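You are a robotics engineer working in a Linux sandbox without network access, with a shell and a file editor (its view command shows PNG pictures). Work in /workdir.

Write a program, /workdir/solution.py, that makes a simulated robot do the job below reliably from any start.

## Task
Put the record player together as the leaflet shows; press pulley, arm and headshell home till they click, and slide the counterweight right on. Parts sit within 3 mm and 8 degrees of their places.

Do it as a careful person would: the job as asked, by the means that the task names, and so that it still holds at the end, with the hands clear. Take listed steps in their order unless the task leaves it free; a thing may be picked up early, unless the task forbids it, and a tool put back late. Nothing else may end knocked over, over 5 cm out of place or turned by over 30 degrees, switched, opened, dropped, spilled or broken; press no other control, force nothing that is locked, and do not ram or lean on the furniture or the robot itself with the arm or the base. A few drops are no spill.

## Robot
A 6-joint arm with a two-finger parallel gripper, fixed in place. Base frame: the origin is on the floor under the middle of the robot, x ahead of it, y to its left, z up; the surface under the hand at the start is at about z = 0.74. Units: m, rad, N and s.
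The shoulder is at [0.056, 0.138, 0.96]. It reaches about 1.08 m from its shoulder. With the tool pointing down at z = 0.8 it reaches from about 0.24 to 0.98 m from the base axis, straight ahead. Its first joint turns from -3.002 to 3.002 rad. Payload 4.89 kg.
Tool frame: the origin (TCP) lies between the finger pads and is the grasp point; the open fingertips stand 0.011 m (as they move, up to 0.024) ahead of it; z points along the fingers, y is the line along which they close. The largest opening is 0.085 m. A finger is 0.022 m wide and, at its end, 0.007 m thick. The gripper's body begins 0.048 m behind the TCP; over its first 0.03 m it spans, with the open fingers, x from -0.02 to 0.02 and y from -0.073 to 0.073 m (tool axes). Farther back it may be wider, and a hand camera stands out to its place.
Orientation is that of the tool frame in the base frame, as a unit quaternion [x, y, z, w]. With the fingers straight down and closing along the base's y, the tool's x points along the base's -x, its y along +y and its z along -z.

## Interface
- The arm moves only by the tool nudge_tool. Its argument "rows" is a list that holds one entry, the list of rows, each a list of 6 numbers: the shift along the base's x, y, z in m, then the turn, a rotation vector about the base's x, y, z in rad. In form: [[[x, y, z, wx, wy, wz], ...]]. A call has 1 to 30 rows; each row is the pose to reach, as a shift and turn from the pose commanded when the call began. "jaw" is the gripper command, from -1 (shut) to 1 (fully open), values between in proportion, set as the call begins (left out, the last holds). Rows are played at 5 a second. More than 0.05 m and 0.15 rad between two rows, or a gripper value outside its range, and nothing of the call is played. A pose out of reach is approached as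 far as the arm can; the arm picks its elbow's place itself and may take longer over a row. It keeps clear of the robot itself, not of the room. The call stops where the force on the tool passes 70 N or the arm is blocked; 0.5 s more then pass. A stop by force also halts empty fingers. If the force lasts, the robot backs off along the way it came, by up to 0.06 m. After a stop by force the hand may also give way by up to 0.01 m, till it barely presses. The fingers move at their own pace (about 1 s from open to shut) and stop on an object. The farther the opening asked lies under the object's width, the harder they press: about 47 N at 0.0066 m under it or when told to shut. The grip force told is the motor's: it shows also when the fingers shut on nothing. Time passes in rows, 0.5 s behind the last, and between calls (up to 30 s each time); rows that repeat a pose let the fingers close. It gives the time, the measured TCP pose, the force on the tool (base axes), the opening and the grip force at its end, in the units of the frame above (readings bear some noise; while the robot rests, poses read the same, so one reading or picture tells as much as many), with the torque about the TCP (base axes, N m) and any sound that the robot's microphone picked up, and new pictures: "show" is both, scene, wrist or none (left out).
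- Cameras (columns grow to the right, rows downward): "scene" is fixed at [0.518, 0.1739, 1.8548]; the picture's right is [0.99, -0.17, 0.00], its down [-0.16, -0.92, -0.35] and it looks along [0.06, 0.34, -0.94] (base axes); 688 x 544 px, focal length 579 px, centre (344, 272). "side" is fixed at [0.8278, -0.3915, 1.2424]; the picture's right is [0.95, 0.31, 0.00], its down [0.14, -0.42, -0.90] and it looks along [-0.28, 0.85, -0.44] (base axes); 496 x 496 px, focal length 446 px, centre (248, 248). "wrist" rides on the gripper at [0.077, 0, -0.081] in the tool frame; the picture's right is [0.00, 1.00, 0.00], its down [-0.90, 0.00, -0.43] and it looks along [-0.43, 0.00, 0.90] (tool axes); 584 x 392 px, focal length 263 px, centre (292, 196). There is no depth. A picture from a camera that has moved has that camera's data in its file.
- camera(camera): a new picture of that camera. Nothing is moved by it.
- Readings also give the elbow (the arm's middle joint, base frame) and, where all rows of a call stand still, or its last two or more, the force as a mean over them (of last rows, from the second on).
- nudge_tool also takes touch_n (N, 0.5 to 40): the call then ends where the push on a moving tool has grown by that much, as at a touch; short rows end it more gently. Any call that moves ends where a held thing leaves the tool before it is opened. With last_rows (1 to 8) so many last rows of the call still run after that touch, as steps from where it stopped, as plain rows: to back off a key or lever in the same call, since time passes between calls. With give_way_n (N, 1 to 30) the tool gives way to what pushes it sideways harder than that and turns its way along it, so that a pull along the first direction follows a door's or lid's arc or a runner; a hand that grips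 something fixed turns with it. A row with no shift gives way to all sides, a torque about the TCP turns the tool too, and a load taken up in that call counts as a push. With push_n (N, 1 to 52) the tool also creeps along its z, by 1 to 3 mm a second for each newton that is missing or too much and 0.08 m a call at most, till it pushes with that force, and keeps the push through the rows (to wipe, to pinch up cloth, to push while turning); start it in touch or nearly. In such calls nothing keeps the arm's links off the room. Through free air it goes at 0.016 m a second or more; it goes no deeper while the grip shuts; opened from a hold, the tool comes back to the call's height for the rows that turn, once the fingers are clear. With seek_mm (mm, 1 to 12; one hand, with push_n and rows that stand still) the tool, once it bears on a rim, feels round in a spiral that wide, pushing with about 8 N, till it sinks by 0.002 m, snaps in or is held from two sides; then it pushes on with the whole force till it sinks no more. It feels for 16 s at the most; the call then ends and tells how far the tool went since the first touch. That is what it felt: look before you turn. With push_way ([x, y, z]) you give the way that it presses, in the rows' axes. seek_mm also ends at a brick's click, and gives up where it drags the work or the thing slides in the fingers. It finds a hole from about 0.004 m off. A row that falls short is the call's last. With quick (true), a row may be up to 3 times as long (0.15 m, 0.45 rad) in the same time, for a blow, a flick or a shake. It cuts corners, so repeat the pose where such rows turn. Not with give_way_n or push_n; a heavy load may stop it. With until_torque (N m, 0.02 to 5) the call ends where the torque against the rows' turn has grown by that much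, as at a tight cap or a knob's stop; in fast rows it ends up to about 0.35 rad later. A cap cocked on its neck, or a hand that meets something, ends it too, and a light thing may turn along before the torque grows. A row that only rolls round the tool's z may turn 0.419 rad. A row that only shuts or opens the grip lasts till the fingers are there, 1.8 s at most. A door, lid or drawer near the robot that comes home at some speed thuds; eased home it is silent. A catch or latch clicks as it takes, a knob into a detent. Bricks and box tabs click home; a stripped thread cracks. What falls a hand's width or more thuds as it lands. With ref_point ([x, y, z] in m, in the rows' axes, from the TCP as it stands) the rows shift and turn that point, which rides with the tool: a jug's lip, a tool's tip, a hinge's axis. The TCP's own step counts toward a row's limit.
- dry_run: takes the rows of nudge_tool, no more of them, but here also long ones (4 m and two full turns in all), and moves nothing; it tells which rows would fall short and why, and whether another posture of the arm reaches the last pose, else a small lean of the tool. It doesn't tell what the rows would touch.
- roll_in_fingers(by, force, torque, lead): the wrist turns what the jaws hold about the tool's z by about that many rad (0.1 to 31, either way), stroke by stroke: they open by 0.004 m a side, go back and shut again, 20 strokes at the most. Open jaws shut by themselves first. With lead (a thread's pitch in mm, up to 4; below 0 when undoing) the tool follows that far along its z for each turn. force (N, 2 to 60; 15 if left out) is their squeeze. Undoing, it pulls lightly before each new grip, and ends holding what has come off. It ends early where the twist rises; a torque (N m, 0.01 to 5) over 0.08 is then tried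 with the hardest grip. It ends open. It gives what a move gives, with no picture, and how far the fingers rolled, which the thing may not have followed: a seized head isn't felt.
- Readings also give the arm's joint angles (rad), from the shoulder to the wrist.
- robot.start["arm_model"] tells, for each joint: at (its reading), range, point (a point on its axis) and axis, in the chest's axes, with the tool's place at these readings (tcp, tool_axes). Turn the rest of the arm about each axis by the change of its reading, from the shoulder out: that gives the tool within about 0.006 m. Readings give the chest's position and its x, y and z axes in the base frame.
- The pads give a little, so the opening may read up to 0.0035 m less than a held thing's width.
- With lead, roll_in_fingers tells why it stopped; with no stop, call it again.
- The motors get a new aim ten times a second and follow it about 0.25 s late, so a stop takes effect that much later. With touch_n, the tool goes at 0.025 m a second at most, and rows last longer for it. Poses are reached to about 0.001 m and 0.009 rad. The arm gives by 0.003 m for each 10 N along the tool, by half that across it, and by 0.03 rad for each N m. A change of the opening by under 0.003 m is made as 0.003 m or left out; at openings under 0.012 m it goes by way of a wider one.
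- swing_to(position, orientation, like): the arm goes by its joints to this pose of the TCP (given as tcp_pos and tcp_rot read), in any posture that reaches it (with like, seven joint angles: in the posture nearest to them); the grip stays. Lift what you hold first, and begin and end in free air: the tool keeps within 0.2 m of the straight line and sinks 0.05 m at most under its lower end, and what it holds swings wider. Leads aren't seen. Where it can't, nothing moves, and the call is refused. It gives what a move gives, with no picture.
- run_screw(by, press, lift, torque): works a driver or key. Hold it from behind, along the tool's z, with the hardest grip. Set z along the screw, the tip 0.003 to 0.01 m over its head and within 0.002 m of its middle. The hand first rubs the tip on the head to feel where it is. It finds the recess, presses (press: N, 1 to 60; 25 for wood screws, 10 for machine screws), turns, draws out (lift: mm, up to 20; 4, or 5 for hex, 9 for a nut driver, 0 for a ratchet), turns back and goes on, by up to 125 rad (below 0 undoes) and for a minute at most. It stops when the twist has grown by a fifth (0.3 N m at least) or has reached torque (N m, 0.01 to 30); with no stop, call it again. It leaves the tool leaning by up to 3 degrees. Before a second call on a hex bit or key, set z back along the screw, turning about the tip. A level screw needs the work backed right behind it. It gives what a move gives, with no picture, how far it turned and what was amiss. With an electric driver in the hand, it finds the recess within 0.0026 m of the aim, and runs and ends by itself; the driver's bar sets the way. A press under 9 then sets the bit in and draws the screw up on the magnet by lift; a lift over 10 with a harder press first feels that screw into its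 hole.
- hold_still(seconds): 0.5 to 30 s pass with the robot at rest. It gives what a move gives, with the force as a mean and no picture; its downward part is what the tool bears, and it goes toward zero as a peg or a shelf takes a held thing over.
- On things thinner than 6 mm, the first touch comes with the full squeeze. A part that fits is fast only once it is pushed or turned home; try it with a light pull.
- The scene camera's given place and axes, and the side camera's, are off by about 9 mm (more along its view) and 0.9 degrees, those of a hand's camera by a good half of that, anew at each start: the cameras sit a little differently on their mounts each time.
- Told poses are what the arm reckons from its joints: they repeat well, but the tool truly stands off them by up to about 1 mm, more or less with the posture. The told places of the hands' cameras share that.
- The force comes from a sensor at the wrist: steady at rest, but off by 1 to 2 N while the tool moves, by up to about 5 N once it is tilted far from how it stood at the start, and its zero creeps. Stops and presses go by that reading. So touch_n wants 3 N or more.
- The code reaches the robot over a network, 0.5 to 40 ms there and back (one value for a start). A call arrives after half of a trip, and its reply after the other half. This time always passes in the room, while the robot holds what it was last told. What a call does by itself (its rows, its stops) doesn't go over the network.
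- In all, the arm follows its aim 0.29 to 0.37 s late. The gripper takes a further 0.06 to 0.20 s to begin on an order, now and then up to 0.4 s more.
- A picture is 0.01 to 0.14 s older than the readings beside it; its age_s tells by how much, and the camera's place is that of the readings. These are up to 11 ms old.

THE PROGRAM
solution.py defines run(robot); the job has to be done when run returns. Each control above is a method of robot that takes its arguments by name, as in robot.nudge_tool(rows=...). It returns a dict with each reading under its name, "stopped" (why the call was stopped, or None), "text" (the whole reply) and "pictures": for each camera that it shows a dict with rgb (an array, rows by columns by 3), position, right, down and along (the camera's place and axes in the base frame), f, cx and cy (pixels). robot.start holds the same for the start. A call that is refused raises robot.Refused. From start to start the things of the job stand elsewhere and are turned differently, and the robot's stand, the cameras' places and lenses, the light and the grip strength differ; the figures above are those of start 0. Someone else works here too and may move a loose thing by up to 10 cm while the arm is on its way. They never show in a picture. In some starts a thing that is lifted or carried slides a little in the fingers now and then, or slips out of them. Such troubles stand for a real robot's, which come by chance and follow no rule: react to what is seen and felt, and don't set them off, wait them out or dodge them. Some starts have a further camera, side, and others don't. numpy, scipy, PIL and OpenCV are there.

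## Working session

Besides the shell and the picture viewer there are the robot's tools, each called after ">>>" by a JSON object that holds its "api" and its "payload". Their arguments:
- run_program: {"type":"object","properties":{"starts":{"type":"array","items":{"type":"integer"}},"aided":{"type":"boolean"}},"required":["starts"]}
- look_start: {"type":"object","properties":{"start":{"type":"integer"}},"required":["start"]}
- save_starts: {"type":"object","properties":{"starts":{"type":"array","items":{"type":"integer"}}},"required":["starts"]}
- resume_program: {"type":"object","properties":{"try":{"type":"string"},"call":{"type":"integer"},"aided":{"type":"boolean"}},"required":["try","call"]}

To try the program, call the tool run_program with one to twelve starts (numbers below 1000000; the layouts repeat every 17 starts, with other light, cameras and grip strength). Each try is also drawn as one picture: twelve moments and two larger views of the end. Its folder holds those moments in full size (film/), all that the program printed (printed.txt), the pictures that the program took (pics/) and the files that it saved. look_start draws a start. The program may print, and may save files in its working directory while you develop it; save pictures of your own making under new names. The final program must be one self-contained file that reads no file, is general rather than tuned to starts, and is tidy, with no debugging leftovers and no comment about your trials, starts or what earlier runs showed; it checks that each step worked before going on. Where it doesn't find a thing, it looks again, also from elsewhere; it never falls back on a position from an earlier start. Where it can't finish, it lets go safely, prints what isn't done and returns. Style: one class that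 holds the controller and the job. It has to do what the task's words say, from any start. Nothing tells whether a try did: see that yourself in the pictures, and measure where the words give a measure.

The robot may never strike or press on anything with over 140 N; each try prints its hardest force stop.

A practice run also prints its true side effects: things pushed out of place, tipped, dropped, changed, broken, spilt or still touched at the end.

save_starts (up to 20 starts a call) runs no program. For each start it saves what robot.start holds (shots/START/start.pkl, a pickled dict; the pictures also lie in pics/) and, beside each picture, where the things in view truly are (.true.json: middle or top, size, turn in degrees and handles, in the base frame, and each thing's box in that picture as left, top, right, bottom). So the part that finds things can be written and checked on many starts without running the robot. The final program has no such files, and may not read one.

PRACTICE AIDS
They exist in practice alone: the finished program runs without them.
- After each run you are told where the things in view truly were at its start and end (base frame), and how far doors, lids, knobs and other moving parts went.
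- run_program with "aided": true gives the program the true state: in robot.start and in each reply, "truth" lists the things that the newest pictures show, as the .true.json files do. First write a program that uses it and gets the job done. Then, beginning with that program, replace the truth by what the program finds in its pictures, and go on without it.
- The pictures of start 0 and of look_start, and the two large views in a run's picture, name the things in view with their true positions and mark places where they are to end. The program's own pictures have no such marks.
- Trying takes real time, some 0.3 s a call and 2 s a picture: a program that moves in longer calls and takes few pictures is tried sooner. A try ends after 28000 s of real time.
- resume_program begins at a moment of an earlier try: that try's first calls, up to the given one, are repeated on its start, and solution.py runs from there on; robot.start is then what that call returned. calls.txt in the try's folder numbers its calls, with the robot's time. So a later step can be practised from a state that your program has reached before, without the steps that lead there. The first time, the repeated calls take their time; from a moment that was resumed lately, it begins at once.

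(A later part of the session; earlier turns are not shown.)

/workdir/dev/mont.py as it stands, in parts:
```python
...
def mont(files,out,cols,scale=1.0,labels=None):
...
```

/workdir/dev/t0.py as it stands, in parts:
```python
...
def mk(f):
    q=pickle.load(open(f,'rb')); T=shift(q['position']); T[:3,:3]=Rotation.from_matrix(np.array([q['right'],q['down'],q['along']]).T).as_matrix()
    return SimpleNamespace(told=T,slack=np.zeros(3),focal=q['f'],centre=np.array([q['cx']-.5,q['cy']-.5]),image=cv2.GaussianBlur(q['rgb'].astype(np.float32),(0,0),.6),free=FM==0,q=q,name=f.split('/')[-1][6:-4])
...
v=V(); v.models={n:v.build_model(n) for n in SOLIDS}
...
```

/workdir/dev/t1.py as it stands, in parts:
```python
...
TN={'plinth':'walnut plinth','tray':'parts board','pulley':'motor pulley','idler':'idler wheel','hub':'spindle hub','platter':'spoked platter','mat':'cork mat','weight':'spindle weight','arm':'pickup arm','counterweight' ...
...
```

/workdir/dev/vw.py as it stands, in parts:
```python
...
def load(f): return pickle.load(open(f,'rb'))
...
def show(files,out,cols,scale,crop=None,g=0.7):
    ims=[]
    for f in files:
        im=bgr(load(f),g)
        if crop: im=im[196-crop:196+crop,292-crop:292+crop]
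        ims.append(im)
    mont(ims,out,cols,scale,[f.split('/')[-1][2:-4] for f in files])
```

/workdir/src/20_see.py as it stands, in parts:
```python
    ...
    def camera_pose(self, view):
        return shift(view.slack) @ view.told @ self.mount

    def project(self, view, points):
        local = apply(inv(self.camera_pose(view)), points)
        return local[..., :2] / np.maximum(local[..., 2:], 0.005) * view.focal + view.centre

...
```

```bash
cd /workdir && cat src/20_see.py && cat dev/base.py && cat dev/t0.py dev/t1.py dev/vw.py
```

```text
    # ------------------------------------------------------------------ models

    def build_model(self, name):
        """Samples the sharp edges and the surface of a part."""
        edges, skin = [], []
        solids = SOLIDS[name]

        def arc(frame, radius, z, first=0.0, last=2 * np.pi):
            count = int(np.clip((last - first) * radius / MM, 6, 150))
            a = first + (np.arange(count) + 0.5) / count * (last - first)
            points = np.c_[radius * np.cos(a), radius * np.sin(a), np.full(count, z)]
            edges.append(np.c_[apply(frame, points), np.c_[-np.sin(a), np.cos(a), 0 * a] @ frame[:3, :3].T])

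        for solid in solids:
            if solid.radius:
                for end in solid.rims:
                    arc(solid.frame, solid.radius, (solid.low, solid.high)[end][2])
            else:
                corners = np.array(list(itertools.product(*zip(solid.low, solid.high))))
                edges += [self.line(a, b) for a, b in itertools.combinations(corners, 2) if (a != b).sum() == 1]
            skin.append(self.surface(solid))
        if name in SPOKED:
            inner, outer, half = WINDOW
            top = solids[0].high[2]
            for quarter in range(4):
                frame = turn(quarter * 90 * DEG * Z)
                for radius in (inner, outer):
                    arc(frame, radius, top, np.arcsin(half / radius), np.arccos(half / radius))
                for side in (half, -half):
                    ends = [(np.sqrt(radius ** 2 - half ** 2), side, top) for radius in (inner, outer)]
                    edges.append(self.line(*apply(frame, ends)))
        skin = np.vstack(skin)
        if name in SPOKED:
            skin = skin[~self.in_window(skin)]
        return SimpleNamespace(edges=np.vstack(edges), skin=skin, middle=(skin.min(0) + skin.max(0)) / 2,
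                               size=np.linalg.norm(np.ptp(skin, axis=0)))

    @staticmethod
    def line(a, b):
        """Points between a and b, each with the line's direction."""
        count = int(np.clip(np.linalg.norm(b - a) / (1.2 * MM), 2, 70))
        share = (np.arange(count) + 1.0) / (count + 1)
        return np.c_[a + share[:, None] * (b - a), np.tile(unit(b - a), (count, 1))]

    @staticmethod
    def surface(solid):
        """Points spread over a solid's surface."""
        span = solid.high - solid.low
        step = np.clip(np.sort(span)[1] / 12, 3 * MM, 9 * MM)
        axes = [np.linspace(a, b, int(np.ceil((b - a) / step)) + 1) for a, b in zip(solid.low, solid.high)]
        if not solid.radius:
            grid = np.stack(np.meshgrid(*axes), -1).reshape(-1, 3)
            return grid[((grid == solid.low) | (grid == solid.high)).any(1)]
        points = []
        for radius in np.arange(solid.radius, 0, -step):
            a = np.linspace(0, 2 * np.pi, 4 * max(2, int(2 * radius / step)), endpoint=False)
            for z in axes[2] if radius == solid.radius else axes[2][[0, -1]]:
                points.append(np.c_[radius * np.cos(a), radius * np.sin(a), np.full(len(a), z)])
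        return apply(solid.frame, np.vstack(points))

    @staticmethod
    def in_window(points, margin=0.0):
        inner, outer, half = WINDOW
        radius = np.hypot(points[:, 0], points[:, 1])
        return (radius > inner + margin) & (radius < outer - margin) & (np.abs(points[:, :2]).min(1) > half + margin)

    def cast(self, name, eye, rays):
        """Depth at which each ray from eye first meets the part (all in its frame), and the solid met."""
        depth, which = np.full(len(rays), np.inf), np.full(len(rays), -1)
        for index, solid in enumerate(SOLIDS[name]):
            start = (eye - solid.frame[:3, 3]) @ solid.frame[:3, :3]
            way = rays @ solid.frame[:3, :3] + 1e-12
            low, high = (solid.low + 2e-5 - start) / way, (solid.high - 2e-5 - start) / way
            enter, leave = np.minimum(low, high).max(1), np.maximum(low, high).min(1)
            if solid.radius:
                a, b = way[:, 0] ** 2 + way[:, 1] ** 2, way[:, :2] @ start[:2]
                square = b * b - a * (start[:2] @ start[:2] - (solid.radius - 6e-5) ** 2)
                root = np.sqrt(np.maximum(square, 0))
                enter, leave = np.maximum(enter, (-b - root) / a), np.minimum(leave, (-b + root) / a)
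            hit = (enter < leave) & (enter > 0) & (enter < depth)
            if name in SPOKED:
                hit &= ~self.in_window(start + enter[:, None] * way)
            depth[hit], which[hit] = enter[hit], index
        return depth, which

    def outline(self, name, pose, view, others=(), most=600):
        """The part's visible edge points: in the base frame, in the picture, and their normals there."""
        camera = self.camera_pose(view)
        eye = apply(inv(pose), camera[:3, 3])
        edges = [self.models[name].edges]
        for solid in SOLIDS[name]:
            if solid.radius and solid.high[2] - solid.low[2] > 2.5 * MM:
                seen_from = apply(inv(solid.frame), eye)
                spread = np.arccos(min(1.0, solid.radius / (np.hypot(*seen_from[:2]) + 1e-9)))
                for a in heading(seen_from) + np.array([spread, -spread]) if spread else ():
                    ends = [(solid.radius * np.cos(a), solid.radius * np.sin(a), end[2]) for end in (solid.low, solid.high)]
                    edges.append(self.line(*apply(solid.frame, ends)))
        edges = np.vstack(edges)
        edges = edges[::int(np.ceil(len(edges) / (2 * most)))]
        points = apply(pose, edges[:, :3])
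        shown = self.cast(name, eye, edges[:, :3] - eye)[0] > 0.998
        for other, other_pose in others:
            other_eye = apply(inv(other_pose), camera[:3, 3])
            shown &= self.cast(other, other_eye, apply(inv(other_pose), points) - other_eye)[0] > 0.995
        shown &= (points - camera[:3, 3]) @ camera[:3, 2] > 0.02
        points, tangents = points[shown], edges[shown, 3:] @ pose[:3, :3].T
        pixels = self.project(view, points)
        along = self.project(view, points + 1e-4 * tangents) - pixels + 1e-12
        return points, pixels, unit(along[:, ::-1] * [-1, 1])

    # ------------------------------------------------------------------ pictures

    def camera_pose(self, view):
        return shift(view.slack) @ view.told @ self.mount

    def project(self, view, points):
        local = apply(inv(self.camera_pose(view)), points)
        return local[..., :2] / np.maximum(local[..., 2:], 0.005) * view.focal + view.centre

    def rays(self, view, pixels):
        pixels = np.asarray(pixels, float)
        local = np.concatenate([(pixels - view.centre) / view.focal, np.ones(pixels.shape[:-1] + (1,))], -1)
        return local @ self.camera_pose(view)[:3, :3].T

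    def onto_level(self, view, pixels, height):
        eye, rays = self.camera_pose(view)[:3, 3], self.rays(view, pixels)
        return eye + rays * (height - eye[2]) / np.minimum(rays[..., 2:], -1e-3)

    @staticmethod
    def usable(view, pixels):
        """Which pixels lie in the picture and are not covered by the gripper."""
        column, row = np.rint(pixels).astype(int).T
        height, width = view.free.shape
        return view.free[row.clip(0, height - 1), column.clip(0, width - 1)]

    @staticmethod
    def nearest_edges(view, pixels, normals, reach):
        """Offset along each normal to the best edge within reach, and that edge's strength."""
        steps = np.arange(-reach - 1, reach + 1.01, 0.25)
        profile = 0
        for aside in (-1, 0, 1):
            at = (pixels + aside * normals[:, ::-1] * [-1, 1])[:, None] + steps[:, None] * normals[:, None]
            profile = profile + cv2.remap(view.image, at.astype(np.float32), None, cv2.INTER_CUBIC) / 3
        slope, steps = np.linalg.norm(profile[:, 4:] - profile[:, :-4], axis=2), steps[3:-3]
        before, here, after = slope[:, :-2], slope[:, 1:-1], slope[:, 2:]
        merit = np.where((here >= before) & (here > after) & (here > 3),
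                         np.sqrt(here) * np.exp(-0.85 * (steps / reach) ** 2), 0)
        best = np.arange(len(pixels)), merit.argmax(1)
        bend = np.minimum(before[best] - 2 * here[best] + after[best], -1e-6)
        offsets = steps[best[1]] + 0.125 * np.clip((before[best] - after[best]) / bend, -1, 1)
        return offsets, np.where(merit[best] > 0, np.minimum(here[best] / 12, 1), 0)

    def edge_terms(self, name, pose, view, reach, others=()):
        """Matched edge points: their pixel offsets, strengths, and how each moves with the part."""
        points, pixels, normals = self.outline(name, pose, view, others)
        keep = self.usable(view, pixels)
        points, pixels, normals = points[keep], pixels[keep], normals[keep]
        if not len(points):
            return points, np.zeros(0), np.zeros(0), np.zeros((0, 3))
        offsets, strengths = self.nearest_edges(view, pixels, normals, reach)
        camera = self.camera_pose(view)
        depth = (points - camera[:3, 3]) @ camera[:3, 2]
        gain = np.c_[normals * view.focal, -((pixels - view.centre) * normals).sum(1)] / depth[:, None]
        return points, offsets, strengths, gain @ camera[:3, :3].T

    @staticmethod
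    def robust_step(jacobian, offsets, strengths, reach, stiffness, strain):
        """One least-squares step that discounts stray edges and is drawn toward a prior."""
        step = np.zeros(jacobian.shape[1])
        for _ in range(6):
            weights = strengths / (1 + ((offsets - jacobian @ step) / max(0.35, reach / 4)) ** 2)
            step = np.linalg.solve(jacobian.T @ (weights[:, None] * jacobian) + stiffness,
                                   jacobian.T @ (weights * offsets) - stiffness @ strain)
        return step

    def refine(self, name, pose, views, doubt, reaches=(5, 3.5, 2.5, 2, 1.5, 1.5), others=(), axes=np.eye(3)):
        """Fits the part's edges to the pictures; doubt is how far each of six freedoms, in axes, may go."""
        prior, both = pose, np.kron(np.eye(2), axes)
        stiffness = both @ np.diag(1 / np.square(doubt)) @ both.T
        for reach in reaches:
            terms = [self.edge_terms(name, pose, view, reach, others) for view in views]
            points, offsets, strengths, gain = (np.concatenate(column) for column in zip(*terms))
            jacobian = np.c_[gain, np.cross(points - pose[:3, 3], gain)]
            pose = twisted(pose, self.robust_step(jacobian, offsets, strengths, reach, stiffness, twist_between(prior, pose)))
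        return pose

    def calibrate(self, plinth, views):
        """Finds how the camera really sits on the hand, from views of the plinth from all round."""
        count = len(views)
        doubt = np.r_[[0.05] * 3, 0.001, 0.001, 0.2, [0.008] * 3, [0.015] * 3, [0.0002] * 3 * count]
        for reach in (12, 9, 6, 4, 3, 2, 1.5, 1.5, 1.5):
            terms = []
            for index, view in enumerate(views):
                points, offsets, strengths, gain = self.edge_terms("plinth", plinth, view, reach)
                camera = self.camera_pose(view)
                jacobian = np.zeros((len(points), len(doubt)))
                jacobian[:, :6] = np.c_[gain, np.cross(points - plinth[:3, 3], gain)]
                jacobian[:, 6:9] = -gain @ view.told[:3, :3]
                jacobian[:, 9:12] = -np.cross(points - camera[:3, 3], gain) @ view.told[:3, :3]
                jacobian[:, 12 + 3 * index:15 + 3 * index] = -gain
                terms.append((jacobian, offsets, strengths))
            strain = np.r_[np.zeros(3), np.cross(Z, plinth[:3, 2]), twist_between(np.eye(4), self.mount),
                           np.ravel([view.slack for view in views])]
            step = self.robust_step(*(np.concatenate(column) for column in zip(*terms)), reach,
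                                    np.diag(1 / doubt ** 2), strain)
            plinth, self.mount = twisted(plinth, step[:6]), twisted(self.mount, step[6:12])
            for view, slack in zip(views, step[12:].reshape(-1, 3)):
                view.slack = view.slack + slack
        return plinth

import numpy as np, cv2, pickle, json, os, time
from scipy.spatial.transform import Rotation as Rot
np.set_printoptions(precision=4,suppress=True,linewidth=160)
def Rv(w): return Rot.from_rotvec(w).as_matrix()
def Rz(a): return Rv([0,0,a])
def Rx(a): return Rv([a,0,0])
def Ry(a): return Rv([0,a,0])
def logR(R): return Rot.from_matrix(R).as_rotvec()
DOWN=np.diag([-1.,1,-1])
CAMP=np.array([0.077,0,-0.081])
def ik(p,R):
    W=p-0.242*R[:,2]-[0.06,0,0.96]
    r=np.hypot(W[0],W[1]); q1=np.arctan2(W[1],W[0])-np.arcsin(0.134/r)
    W=Rz(-q1)@W; z=Rz(-q1)@R[:,2]
    q6=np.arccos(z[1]); th=np.arctan2(-z[0],-z[2])
    x,h=W[0]-0.1*np.cos(th),W[2]+0.1*np.sin(th)
    c=(x*x+h*h-0.425**2-0.392**2)/(2*0.425*0.392)
    if abs(c)>1: return None
    q4=np.arccos(c); q2=np.arctan2(x,h)-np.arctan2(0.392*np.sin(q4),0.425+0.392*c)
    M=(Rz(q1)@Ry(th)@Rx(np.pi/2-q6)@DOWN).T@R
    return np.array([q1,q2,q4,q2+q4-th,q6,np.arctan2(M[1,0],M[0,0])])
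def fkR(q): return Rz(q[0])@Ry(q[1]+q[2]-q[3])@Rx(np.pi/2-q[4])@DOWN@Rz(q[5])
class B:
    def __init__(s,robot):
        s.r=robot; s.truth={}; s.take(robot.start); s.n=0
    def tr(s,d):
        for x in d.get('truth') or []: s.truth[x['name']]=x
    def take(s,d):
        s.d=d; s.p=np.array(d['tcp_pos']); s.R=Rot.from_quat(d['tcp_rot']).as_matrix(); s.tr(d)
    def go(s,p,R=None,step=0.04,rstep=0.12,hold=0,verbose=False,**kw):
        p=np.array(p,float); R=s.R if R is None else R
        qa,qb=ik(s.p,s.R),ik(p,R)
        if qb is None: print('UNREACHABLE',p); return None
        w=logR(R@s.R.T); d=p-s.p
        big=np.linalg.norm(w)>0.5 or abs(qa[5]-qb[5])>2
        ang=np.linalg.norm(w)
        if big: ang=sum(np.linalg.norm(logR(fkR(qa+(qb-qa)*(i+1)/10)@fkR(qa+(qb-qa)*i/10).T)) for i in range(10))*1.1
        n=int(max(1,np.ceil(np.linalg.norm(d)/step),np.ceil(ang/rstep)))
        fr=[(i+1)/n for i in range(n)]+[1]*hold
        way=[(s.p+d*f, fkR(qa+(qb-qa)*f) if big else Rv(w*f)@s.R) for f in fr]
        p0,R0=s.p,s.R
        while way:
            ch,way=way[:20],way[20:]
            rows=[list(map(float,np.r_[a-p0,logR(b@R0.T)])) for a,b in ch]
            r=s.r.nudge_tool(rows=[rows],**kw); s.take(r)
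            p0,R0=ch[-1]
            if verbose: print(r['text'])
            if r['stopped']:
                print('STOP',r['stopped'],s.p,r['force']); return r
            if np.linalg.norm(s.p-p0)>0.004 and not kw: print('SHORT',r['text']); return r
        return r
    def jaw(s,w,n=1,**kw):
        r=s.r.nudge_tool(rows=[[[0]*6]*n],jaw=float(np.clip(w/0.085*2-1,-1,1)),**kw); s.take(r); return r
    def snap(s,name,cam='wrist'):
        r=s.r.camera(camera=cam); s.tr(r)
        q=dict(r['pictures'][cam]); q['tcp']=s.p; q['R']=s.R; q['truth']=dict(s.truth); q['grip']=s.d.get('grip_width'); q['joints']=s.d.get('joint angles')
        pickle.dump(q,open(f'v_{s.n:03d}_{name}.pkl','wb')); s.n+=1
        return q
    def lookpose(s,target,dist,yaw,tilt=0.0):
        R=Rz(yaw)@Ry(-tilt)@DOWN
        al=R@np.array([-0.43,0,0.903])
        return np.array(target)-al*dist-R@CAMP,R
    def travel(s,p,R,z=0.95):
        z=max(s.p[2],p[2],z)
        s.go([s.p[0],s.p[1],z]); s.go([p[0],p[1],z],R); s.go(p,R,hold=2)
    def look(s,name,c,dist,yaw,tilt):
        p,R=s.lookpose(c,dist,yaw,tilt); s.travel(p,R)
        e=s.p-p; s.take(s.r.hold_still(seconds=0.5)); s.snap(name); print(name,e,s.p-p,logR(s.R@R.T))
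import sys,glob,pickle,time; sys.path.insert(0,'/workdir/dev')
exec(open('/workdir/src/00_head.py').read()+"\nclass V:\n"+open('/workdir/src/20_see.py').read())
np.set_printoptions(precision=2,suppress=True,linewidth=170)
from mont import mont
FM=np.zeros((392,584),np.uint8)
cv2.fillPoly(FM,[np.array([(0,290),(110,280),(160,220),(210,220),(212,280),(180,355),(405,355),(365,280),(365,220),(420,220),(470,280),(584,290),(584,392),(0,392)])],1)
FM[:4]=1;FM[:,:4]=1;FM[:,-4:]=1
def mk(f):
    q=pickle.load(open(f,'rb')); T=shift(q['position']); T[:3,:3]=Rotation.from_matrix(np.array([q['right'],q['down'],q['along']]).T).as_matrix()
    return SimpleNamespace(told=T,slack=np.zeros(3),focal=q['f'],centre=np.array([q['cx']-.5,q['cy']-.5]),image=cv2.GaussianBlur(q['rgb'].astype(np.float32),(0,0),.6),free=FM==0,q=q,name=f.split('/')[-1][6:-4])
def draw(v,items,view,size=400,pad=8):
    u=np.vstack([v.outline(n,P,view)[1] for n,P in items]); u=u[(u>0).all(1)&(u<[584,392]).all(1)]
    if not len(u): return np.zeros((size,size,3),np.uint8)
    c=(u.min(0)+u.max(0))/2; h=(u.max(0)-u.min(0)).max()/2+pad; k=size/2/h
    im=((np.clip(view.image[...,::-1],0,255)/255.)**.6*255).astype(np.uint8)
    im=cv2.warpAffine(im,np.array([[k,0,size/2-k*c[0]],[0,k,size/2-k*c[1]]]),(size,size),flags=cv2.INTER_CUBIC)
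    for a in (u-c)*k+size/2: cv2.circle(im,(int(a[0]*8),int(a[1]*8)),6,(0,255,0),-1,cv2.LINE_AA,3)
    return im
v=V(); v.models={n:v.build_model(n) for n in SOLIDS}
if __name__=='__main__':
  print({n:(len(m.edges),len(m.skin)) for n,m in v.models.items()})
  for d in sorted(glob.glob('/workdir/runs/006_*')):
    W=[mk(f) for f in sorted(glob.glob(d+'/v_*.pkl'))]; v.mount=np.eye(4)
    t=W[-1].q['truth']['walnut plinth']; P0=shift(*t['centre'][:2],.74)@turn(t['yaw']*DEG*Z)
    t0=time.time(); C=W[6:12]; P=v.calibrate(P0,C)
    print(d[-8:],time.time()-t0,twist_between(np.eye(4),v.mount)*1000,twist_between(P0,P)*1000)
    print(np.array([w.slack for w in C]).T*1000,[np.median(abs(v.edge_terms('plinth',P,w,1.5)[1])).round(2) for w in C])
    pickle.dump(v.mount,open(d+'/mount.pk','wb'))
  L=[t for f in glob.glob('/workdir/runs/006_start5/v_029*') for n,t in pickle.load(open(f,'rb'))['truth'].items() if 'leaf' in n or 'stand' in n]; print(L)
exec(open('/workdir/dev/t0.py').read().split("if __name__")[0])
TN={'plinth':'walnut plinth','tray':'parts board','pulley':'motor pulley','idler':'idler wheel','hub':'spindle hub','platter':'spoked platter','mat':'cork mat','weight':'spindle weight','arm':'pickup arm','counterweight':'counterweight','headshell':'headshell'}
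def tpose(n,T):
    t=T.get(TN[n]); 
    if t is None: return
    c=np.array(t['centre']); Rr=turn(t['yaw']*DEG*Z)
    if n=='counterweight': return shift(c)@Rr@turn(-90*DEG*X)
    if n=='headshell': return shift(c)@Rr@shift(-.0065,.0172,.003)
    if t['tilt'] or n=='arm': return
    return shift(c[0],c[1],t['foot_top_z'][0])@Rr
if __name__=='__main__':
  S={}
  for d in sorted(glob.glob('/workdir/runs/00[67]_*')):
    W=[mk(f) for f in sorted(glob.glob(d+'/v_*.pkl'))]; v.mount=np.eye(4); T=W[-1].q['truth']
    P=v.calibrate(tpose('plinth',T),[w for w in W if w.name=='cal']); pickle.dump(v.mount,open(d+'/mount.pk','wb'))
    tabs=[]
    for w in W:
        im=w.image; L=np.log(im+4); a=L[...,0]-L[...,1]; b=L[...,1]-L[...,2]
        m=w.free&(abs(a)<.2)&(abs(b)<.25)&(im[...,1]>50)
        w.tab=np.array([np.median(a[m]),np.median(b[m]),np.median(L[...,1][m])]); w.F=np.dstack([a,b,L[...,1]])
        tabs.append(w.tab)
    tabs=np.array(tabs); tab=np.median(tabs[:6],0); print(d[-9:],tab,tabs.std(0),np.exp(tabs[:,2].min()).round(),np.exp(tabs[:,2].max()).round(),'noise',np.median(abs(np.diff(W[-1].image,axis=1))).round(2))
    for n in TN:
        P=tpose(n,T)
        if P is None: continue
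        Vs=[w for w in W if w.name==TN[n].replace(' ','-') or n=='plinth' and w.name=='cal' or n=='tray' and w.name in('headshell','idler-wheel')]
        P=v.refine(n,P,Vs,[.002,.002,.001,.001,.001,.02])
        for w in Vs+[w for w in W if w.name=='survey']:
            px=np.stack(np.meshgrid(np.arange(0,584,2),np.arange(0,392,2)),-1).reshape(-1,2); Pi=inv(P)
            wh=v.cast(n,apply(Pi,v.camera_pose(w)[:3,3]),v.rays(w,px)@P[:3,:3])[1].reshape(196,292)
            for i,s in enumerate(SOLIDS[n]):
                m=(cv2.erode((wh==i).astype(np.uint8),np.ones((2,2)))>0)&w.free[::2,::2]
                if m.sum()>8:
                    f=w.F[::2,::2][m]-np.r_[tab[:2],w.tab[2]]; S.setdefault((s.colour,n),[]).append(f[np.random.randint(0,len(f),100)])
    for w in W:
        f=w.F[w.free&(abs(w.F[...,0]-tab[0])<.1)&(abs(w.F[...,1]-tab[1])<.1)&(w.image[...,1]>40)]-np.r_[tab[:2],w.tab[2]]; S.setdefault(('table',''),[]).append(f[np.random.randint(0,len(f),100)])
  for k in sorted(S):
    f=np.vstack(S[k]); print(k,*np.percentile(f,[5,25,50,75,95],axis=0).T)
  pickle.dump(S,open('/workdir/dev/col.pk','wb'))
import sys,glob,pickle,cv2,numpy as np
sys.path.insert(0,'/workdir/dev')
from mont import mont
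def load(f): return pickle.load(open(f,'rb'))
def bgr(q,g=0.7):
    im=q['rgb'][...,::-1].astype(np.float32)/255
    return (np.clip(im,0,1)**g*255).astype(np.uint8)
def show(files,out,cols,scale,crop=None,g=0.7):
    ims=[]
    for f in files:
        im=bgr(load(f),g)
        if crop: im=im[196-crop:196+crop,292-crop:292+crop]
        ims.append(im)
    mont(ims,out,cols,scale,[f.split('/')[-1][2:-4] for f in files])
```

View /workdir/dev/leaf.png

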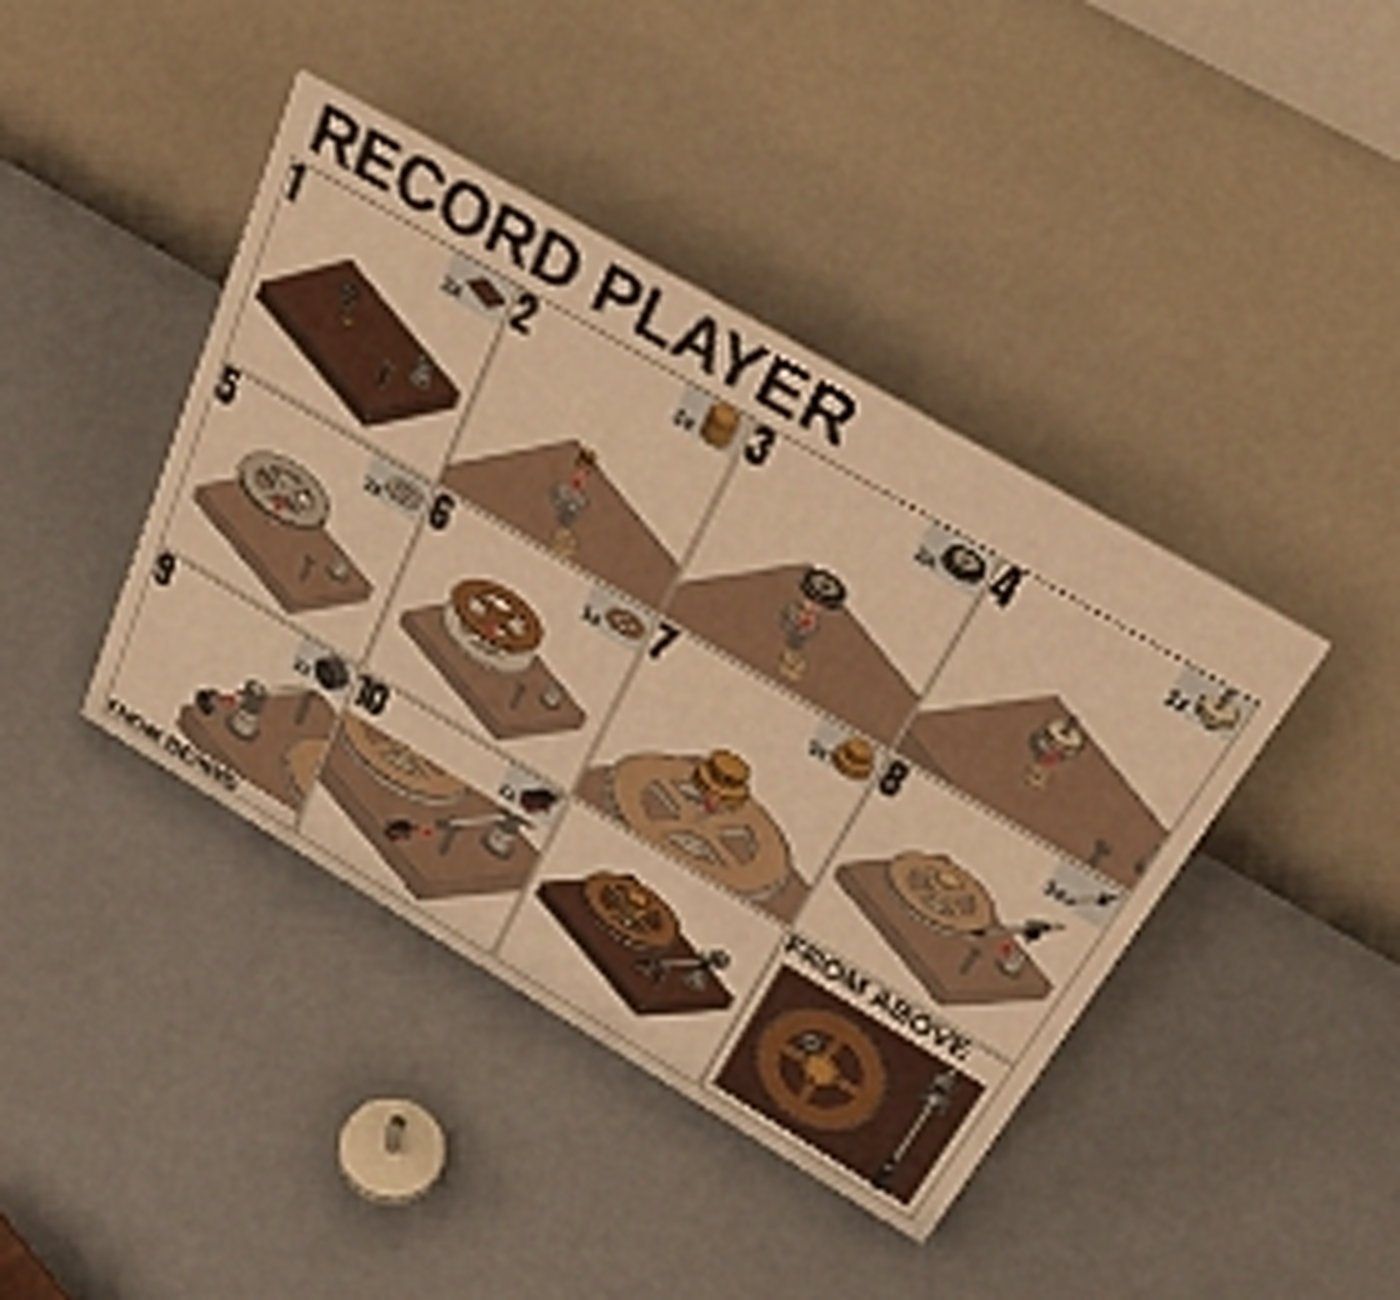

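```bash
cd /workdir && cat dev/mont.py dev/e3.py && nproc && free -g && python3 -c "
import pickle,glob
q=pickle.load(open(sorted(glob.glob('runs/007_start18/v_*'))[-1],'rb'))
for k,t in q['truth'].items(): print(t)
"; python3 -c "import numpy,scipy,cv2;print(numpy.__version__,scipy.__version__,cv2.__version__)"
```

```text
import sys,cv2,numpy as np
def mont(files,out,cols,scale=1.0,labels=None):
    ims=[cv2.imread(f) if isinstance(f,str) else f for f in files]
    ims=[cv2.resize(i,None,fx=scale,fy=scale,interpolation=cv2.INTER_CUBIC if scale>1 else cv2.INTER_AREA) for i in ims]
    h=max(i.shape[0] for i in ims);w=max(i.shape[1] for i in ims)
    rows=(len(ims)+cols-1)//cols
    M=np.zeros((h*rows,w*cols,3),np.uint8)
    for k,i in enumerate(ims):
        i=i.copy()
        cv2.putText(i,str(labels[k] if labels else k),(5,18),0,0.6,(0,255,255),2)
        M[k//cols*h:k//cols*h+i.shape[0],k%cols*w:k%cols*w+i.shape[1]]=i
    cv2.imwrite(out,M)
if __name__=='__main__':
    mont(sys.argv[4:],sys.argv[1],int(sys.argv[2]),float(sys.argv[3]))
def run(robot):
    b=B(robot); T=b.truth
    for r,z,tl,azs in ((0.74,1.11,0.0,[-60,-30,0,30,60,90]),(0.5,1.15,0.2,[80,40,0,-40])):
      for az in np.radians(azs):
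        R=Rz(az)@Ry(tl)@DOWN; p=np.array([0.06+r*np.cos(az),r*np.sin(az),z])
        b.go(p,R,hold=2); b.snap('survey')
    def azim(c): return np.arctan2(c[1],c[0]-0.06)
    c=np.array(T['walnut plinth']['centre']);c[2]=0.79; az=azim(c)
    for yaw,tilt,d in ((0,-0.2,0.27),(1.4,0.1,0.25),(2.6,-0.1,0.22),(-2.6,0.2,0.25),(-1.4,0,0.2),(0,0.3,0.22)):
        p,R=b.lookpose(c,d,az+yaw,tilt); b.go([*p[:2],max(p[2],b.p[2])],R) if yaw==0 else None; b.go(p,R,hold=2); b.snap('cal')
    for name in ['cork mat','spoked platter','motor pulley','idler wheel','headshell','counterweight','spindle weight','spindle hub','pickup arm']:
        if name not in T: print('missing',name); continue
        c=np.array(T[name]['centre']); az=azim(c); R=Rz(az)@DOWN
        h=0.13 if name in('cork mat','spoked platter','pickup arm') else 0.075
        for k,d in enumerate(([0,0,h],[0.05,0.06,h+0.03])):
            p=c+Rz(az)@d
            while ik(np.r_[p[:2],0.94],R) is None: p=p-Rz(az)@[0.01,0,0]
            if k==0:
                z=max(b.p[2],p[2],0.89); b.go([*b.p[:2],z]); b.go([*p[:2],z],R)
            b.go(p,R,hold=2); b.snap(name.replace(' ','-'))
    b.go(b.p+[-0.05,0,0.05])
2
               total        used        free      shared  buff/cache   available
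Mem:               3           0           3           0           0           3
Swap:              0           0           0
{'name': 'walnut plinth', 'centre': [0.519, 0.048, 0.793], 'size': [0.31, 0.23, 0.106], 'yaw': 13.0, 'tilt': 0, 'foot_top_z': [0.74, 0.846]}
{'name': 'spoked platter', 'centre': [0.614, 0.357, 0.775], 'size': [0.19, 0.19, 0.01], 'yaw': -85.0, 'tilt': 0, 'foot_top_z': [0.77, 0.78]}
{'name': 'cork mat', 'centre': [0.829, 0.376, 0.771], 'size': [0.182, 0.182, 0.003], 'yaw': -85.0, 'tilt': 0, 'foot_top_z': [0.77, 0.773]}
{'name': 'spindle hub', 'centre': [0.837, -0.375, 0.767], 'size': [0.042, 0.042, 0.054], 'yaw': -88.0, 'tilt': 0, 'foot_top_z': [0.74, 0.794]}
{'name': 'idler wheel', 'centre': [0.588, -0.193, 0.763], 'size': [0.04, 0.04, 0.008], 'yaw': -93.0, 'tilt': 0, 'foot_top_z': [0.759, 0.767]}
{'name': 'spindle weight', 'centre': [0.768, -0.178, 0.767], 'size': [0.052, 0.052, 0.034], 'yaw': -138.0, 'tilt': 0, 'foot_top_z': [0.75, 0.784]}
{'name': 'counterweight', 'centre': [0.739, -0.276, 0.766], 'size': [0.03, 0.03, 0.018], 'yaw': -93.0, 'tilt': 90, 'foot_top_z': [0.751, 0.781]}
{'name': 'motor pulley', 'centre': [0.457, -0.253, 0.747], 'size': [0.014, 0.014, 0.014], 'yaw': -155.0, 'tilt': 0, 'foot_top_z': [0.74, 0.755]}
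{'name': 'pickup arm', 'centre': [0.673, -0.348, 0.771], 'size': [0.026, 0.186, 0.043], 'yaw': -93.0, 'tilt': 0, 'foot_top_z': [0.749, 0.793]}
{'name': 'headshell', 'centre': [0.582, -0.275, 0.759], 'size': [0.031, 0.018, 0.054], 'yaw': -93.0, 'tilt': 90, 'foot_top_z': [0.75, 0.768]}
{'name': 'parts board', 'centre': [0.639, -0.271, 0.762], 'size': [0.23, 0.3, 0.044], 'yaw': -93.0, 'tilt': 0, 'foot_top_z': [0.74, 0.784]}
{'name': 'record player leaflet', 'centre': [0.951, -0.123, 0.873], 'size': [0.42, 0.193, 0.265], 'yaw': -90.0, 'tilt': 0, 'foot_top_z': [0.74, 1.005]}
{'name': 'peg stand', 'centre': [0.722, 0.366, 0.76], 'size': [0.15, 0.28, 0.041], 'yaw': -85.0, 'tilt': 0, 'foot_top_z': [0.74, 0.781]}
2.3.5 1.16.1 4.12.0
```

```bash
cd /workdir && python3 -c "
import sys; sys.path.insert(0,'dev')
from vw import *
show(sorted(glob.glob('runs/007_start54/v_*survey*')),'dev/a.png',3,0.9)
"
```

```text
(no output)
```

View /workdir/dev/a.png

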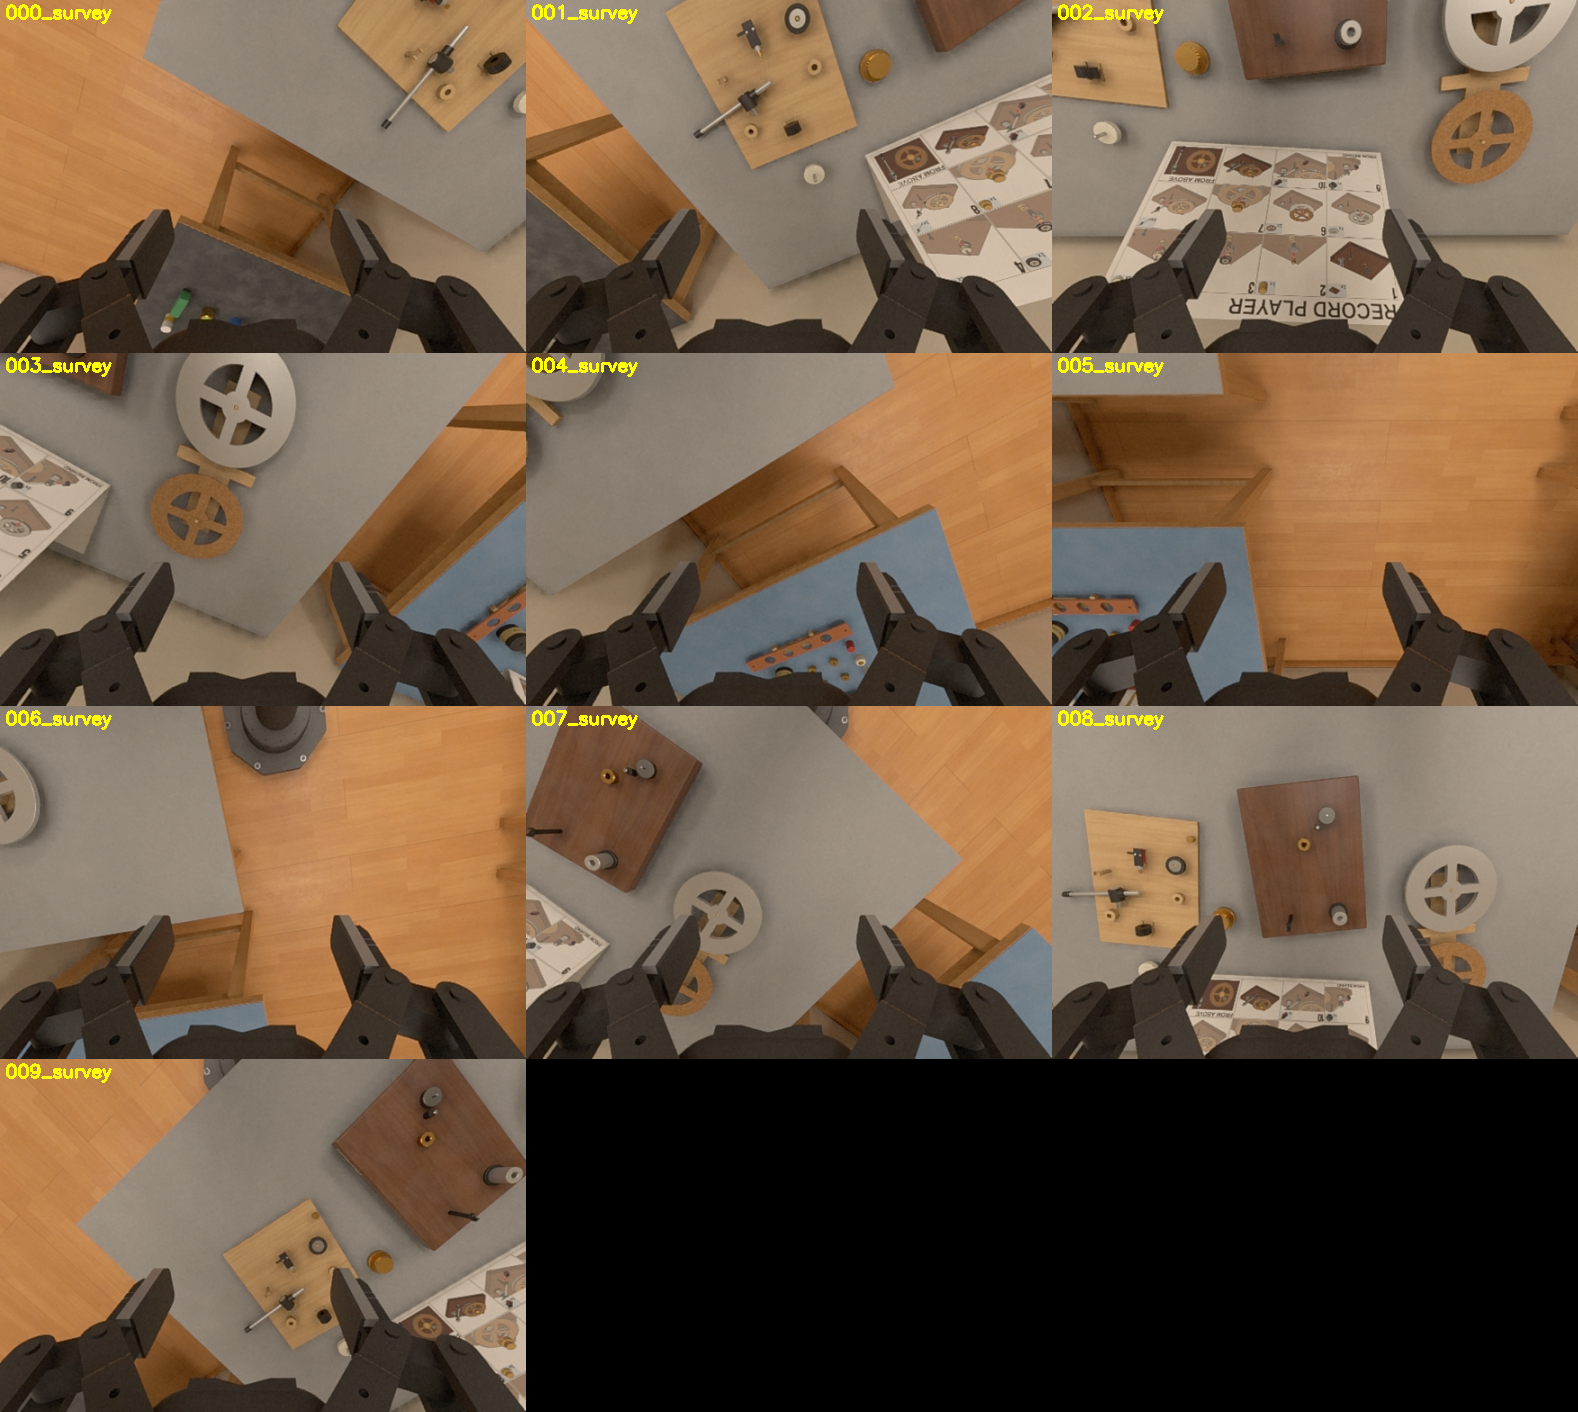

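```bash
cd /workdir && cat > dev/t2.py <<'E'
exec(open('/workdir/dev/t1.py').read().split("if __name__")[0])
def crop(w,c,r,size=260):
    u=v.project(w,np.array(c)); d=np.linalg.norm(v.camera_pose(w)[:3,3]-c); h=r*w.focal/d; k=size/2/h
    im=((np.clip(w.q['rgb'][...,::-1],0,255)/255.)**.7*255).astype(np.uint8)
    return cv2.warpAffine(im,np.array([[k,0,size/2-k*u[0]],[0,k,size/2-k*u[1]]]),(size,size),flags=cv2.INTER_CUBIC)
def loadrun(d):
    W=[mk(f) for f in sorted(glob.glob(d+'/v_*.pkl'))]; v.mount=pickle.load(open(d+'/mount.pk','rb')); return W,W[-1].q['truth']
if __name__=='__main__':
  ims=[];lab=[]
  for d,n,r in [('006_start5','pulley',.02),('006_start10','pulley',.02),('007_start54','pulley',.02),('007_start54','headshell',.04),('007_start54','counterweight',.035),('007_start54','idler',.04),('007_start127','headshell',.04),('007_start127','counterweight',.035),('007_start127','mat',.12)]:
    W,T=loadrun('/workdir/runs/'+d)
    for w in W:
        if w.name==TN[n].replace(' ','-'): ims.append(crop(w,T[TN[n]]['centre'],r)); lab.append(d[-3:]+n)
  mont(ims,'/workdir/dev/a.png',6,1,lab)
E
python3 dev/t2.py; ls runs/003_start12 runs/005_start12 | tr '\n' ' '
```

```text
runs/003_start12: calls.txt film film.png pics printed.txt solution.py v_000_leaf.pkl v_001_leaf.pkl v_002_leaf.pkl v_003_plinth.pkl v_004_plinth.pkl v_005_plinth.pkl v_006_platter.pkl v_007_platter.pkl v_008_platter.pkl v_009_mat.pkl v_010_mat.pkl v_011_mat.pkl v_012_pulley.pkl v_013_pulley.pkl v_014_pulley.pkl v_015_wheel.pkl v_016_wheel.pkl v_017_wheel.pkl v_018_headshell.pkl v_019_headshell.pkl v_020_headshell.pkl v_021_arm.pkl v_022_arm.pkl v_023_arm.pkl v_024_counterweight.pkl v_025_counterweight.pkl v_026_counterweight.pkl v_027_weight.pkl v_028_weight.pkl v_029_weight.pkl v_030_hub.pkl v_031_hub.pkl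 v_032_hub.pkl  runs/005_start12: calls.txt film film.png pics printed.txt solution.py v_000_motor.pkl v_001_motor.pkl v_002_motor.pkl v_003_motor.pkl v_004_motor.pkl v_005_pillar.pkl v_006_pillar.pkl v_007_pillar.pkl v_008_rest.pkl v_009_rest.pkl v_010_rest.pkl v_011_armend.pkl v_012_armend.pkl v_013_armrear.pkl v_014_head.pkl v_015_head.pkl v_016_head.pkl v_017_hub.pkl v_018_pulley.pkl v_019_platter.pkl Traceback (most recent call last):
  File "/workdir/dev/t2.py", line 1, in <module>
    exec(open('/workdir/dev/t1.py').read().split("if __name__")[0])
    ~~~~^^^^^^^^^^^^^^^^^^^^^^^^^^^^^^^^^^^^^^^^^^^^^^^^^^^^^^^^^^^
  File "<string>", line 1
    exec(open('/workdir/dev/t0.py').read().split("
                                                 ^
SyntaxError: unterminated string literal (detected at line 1)
```

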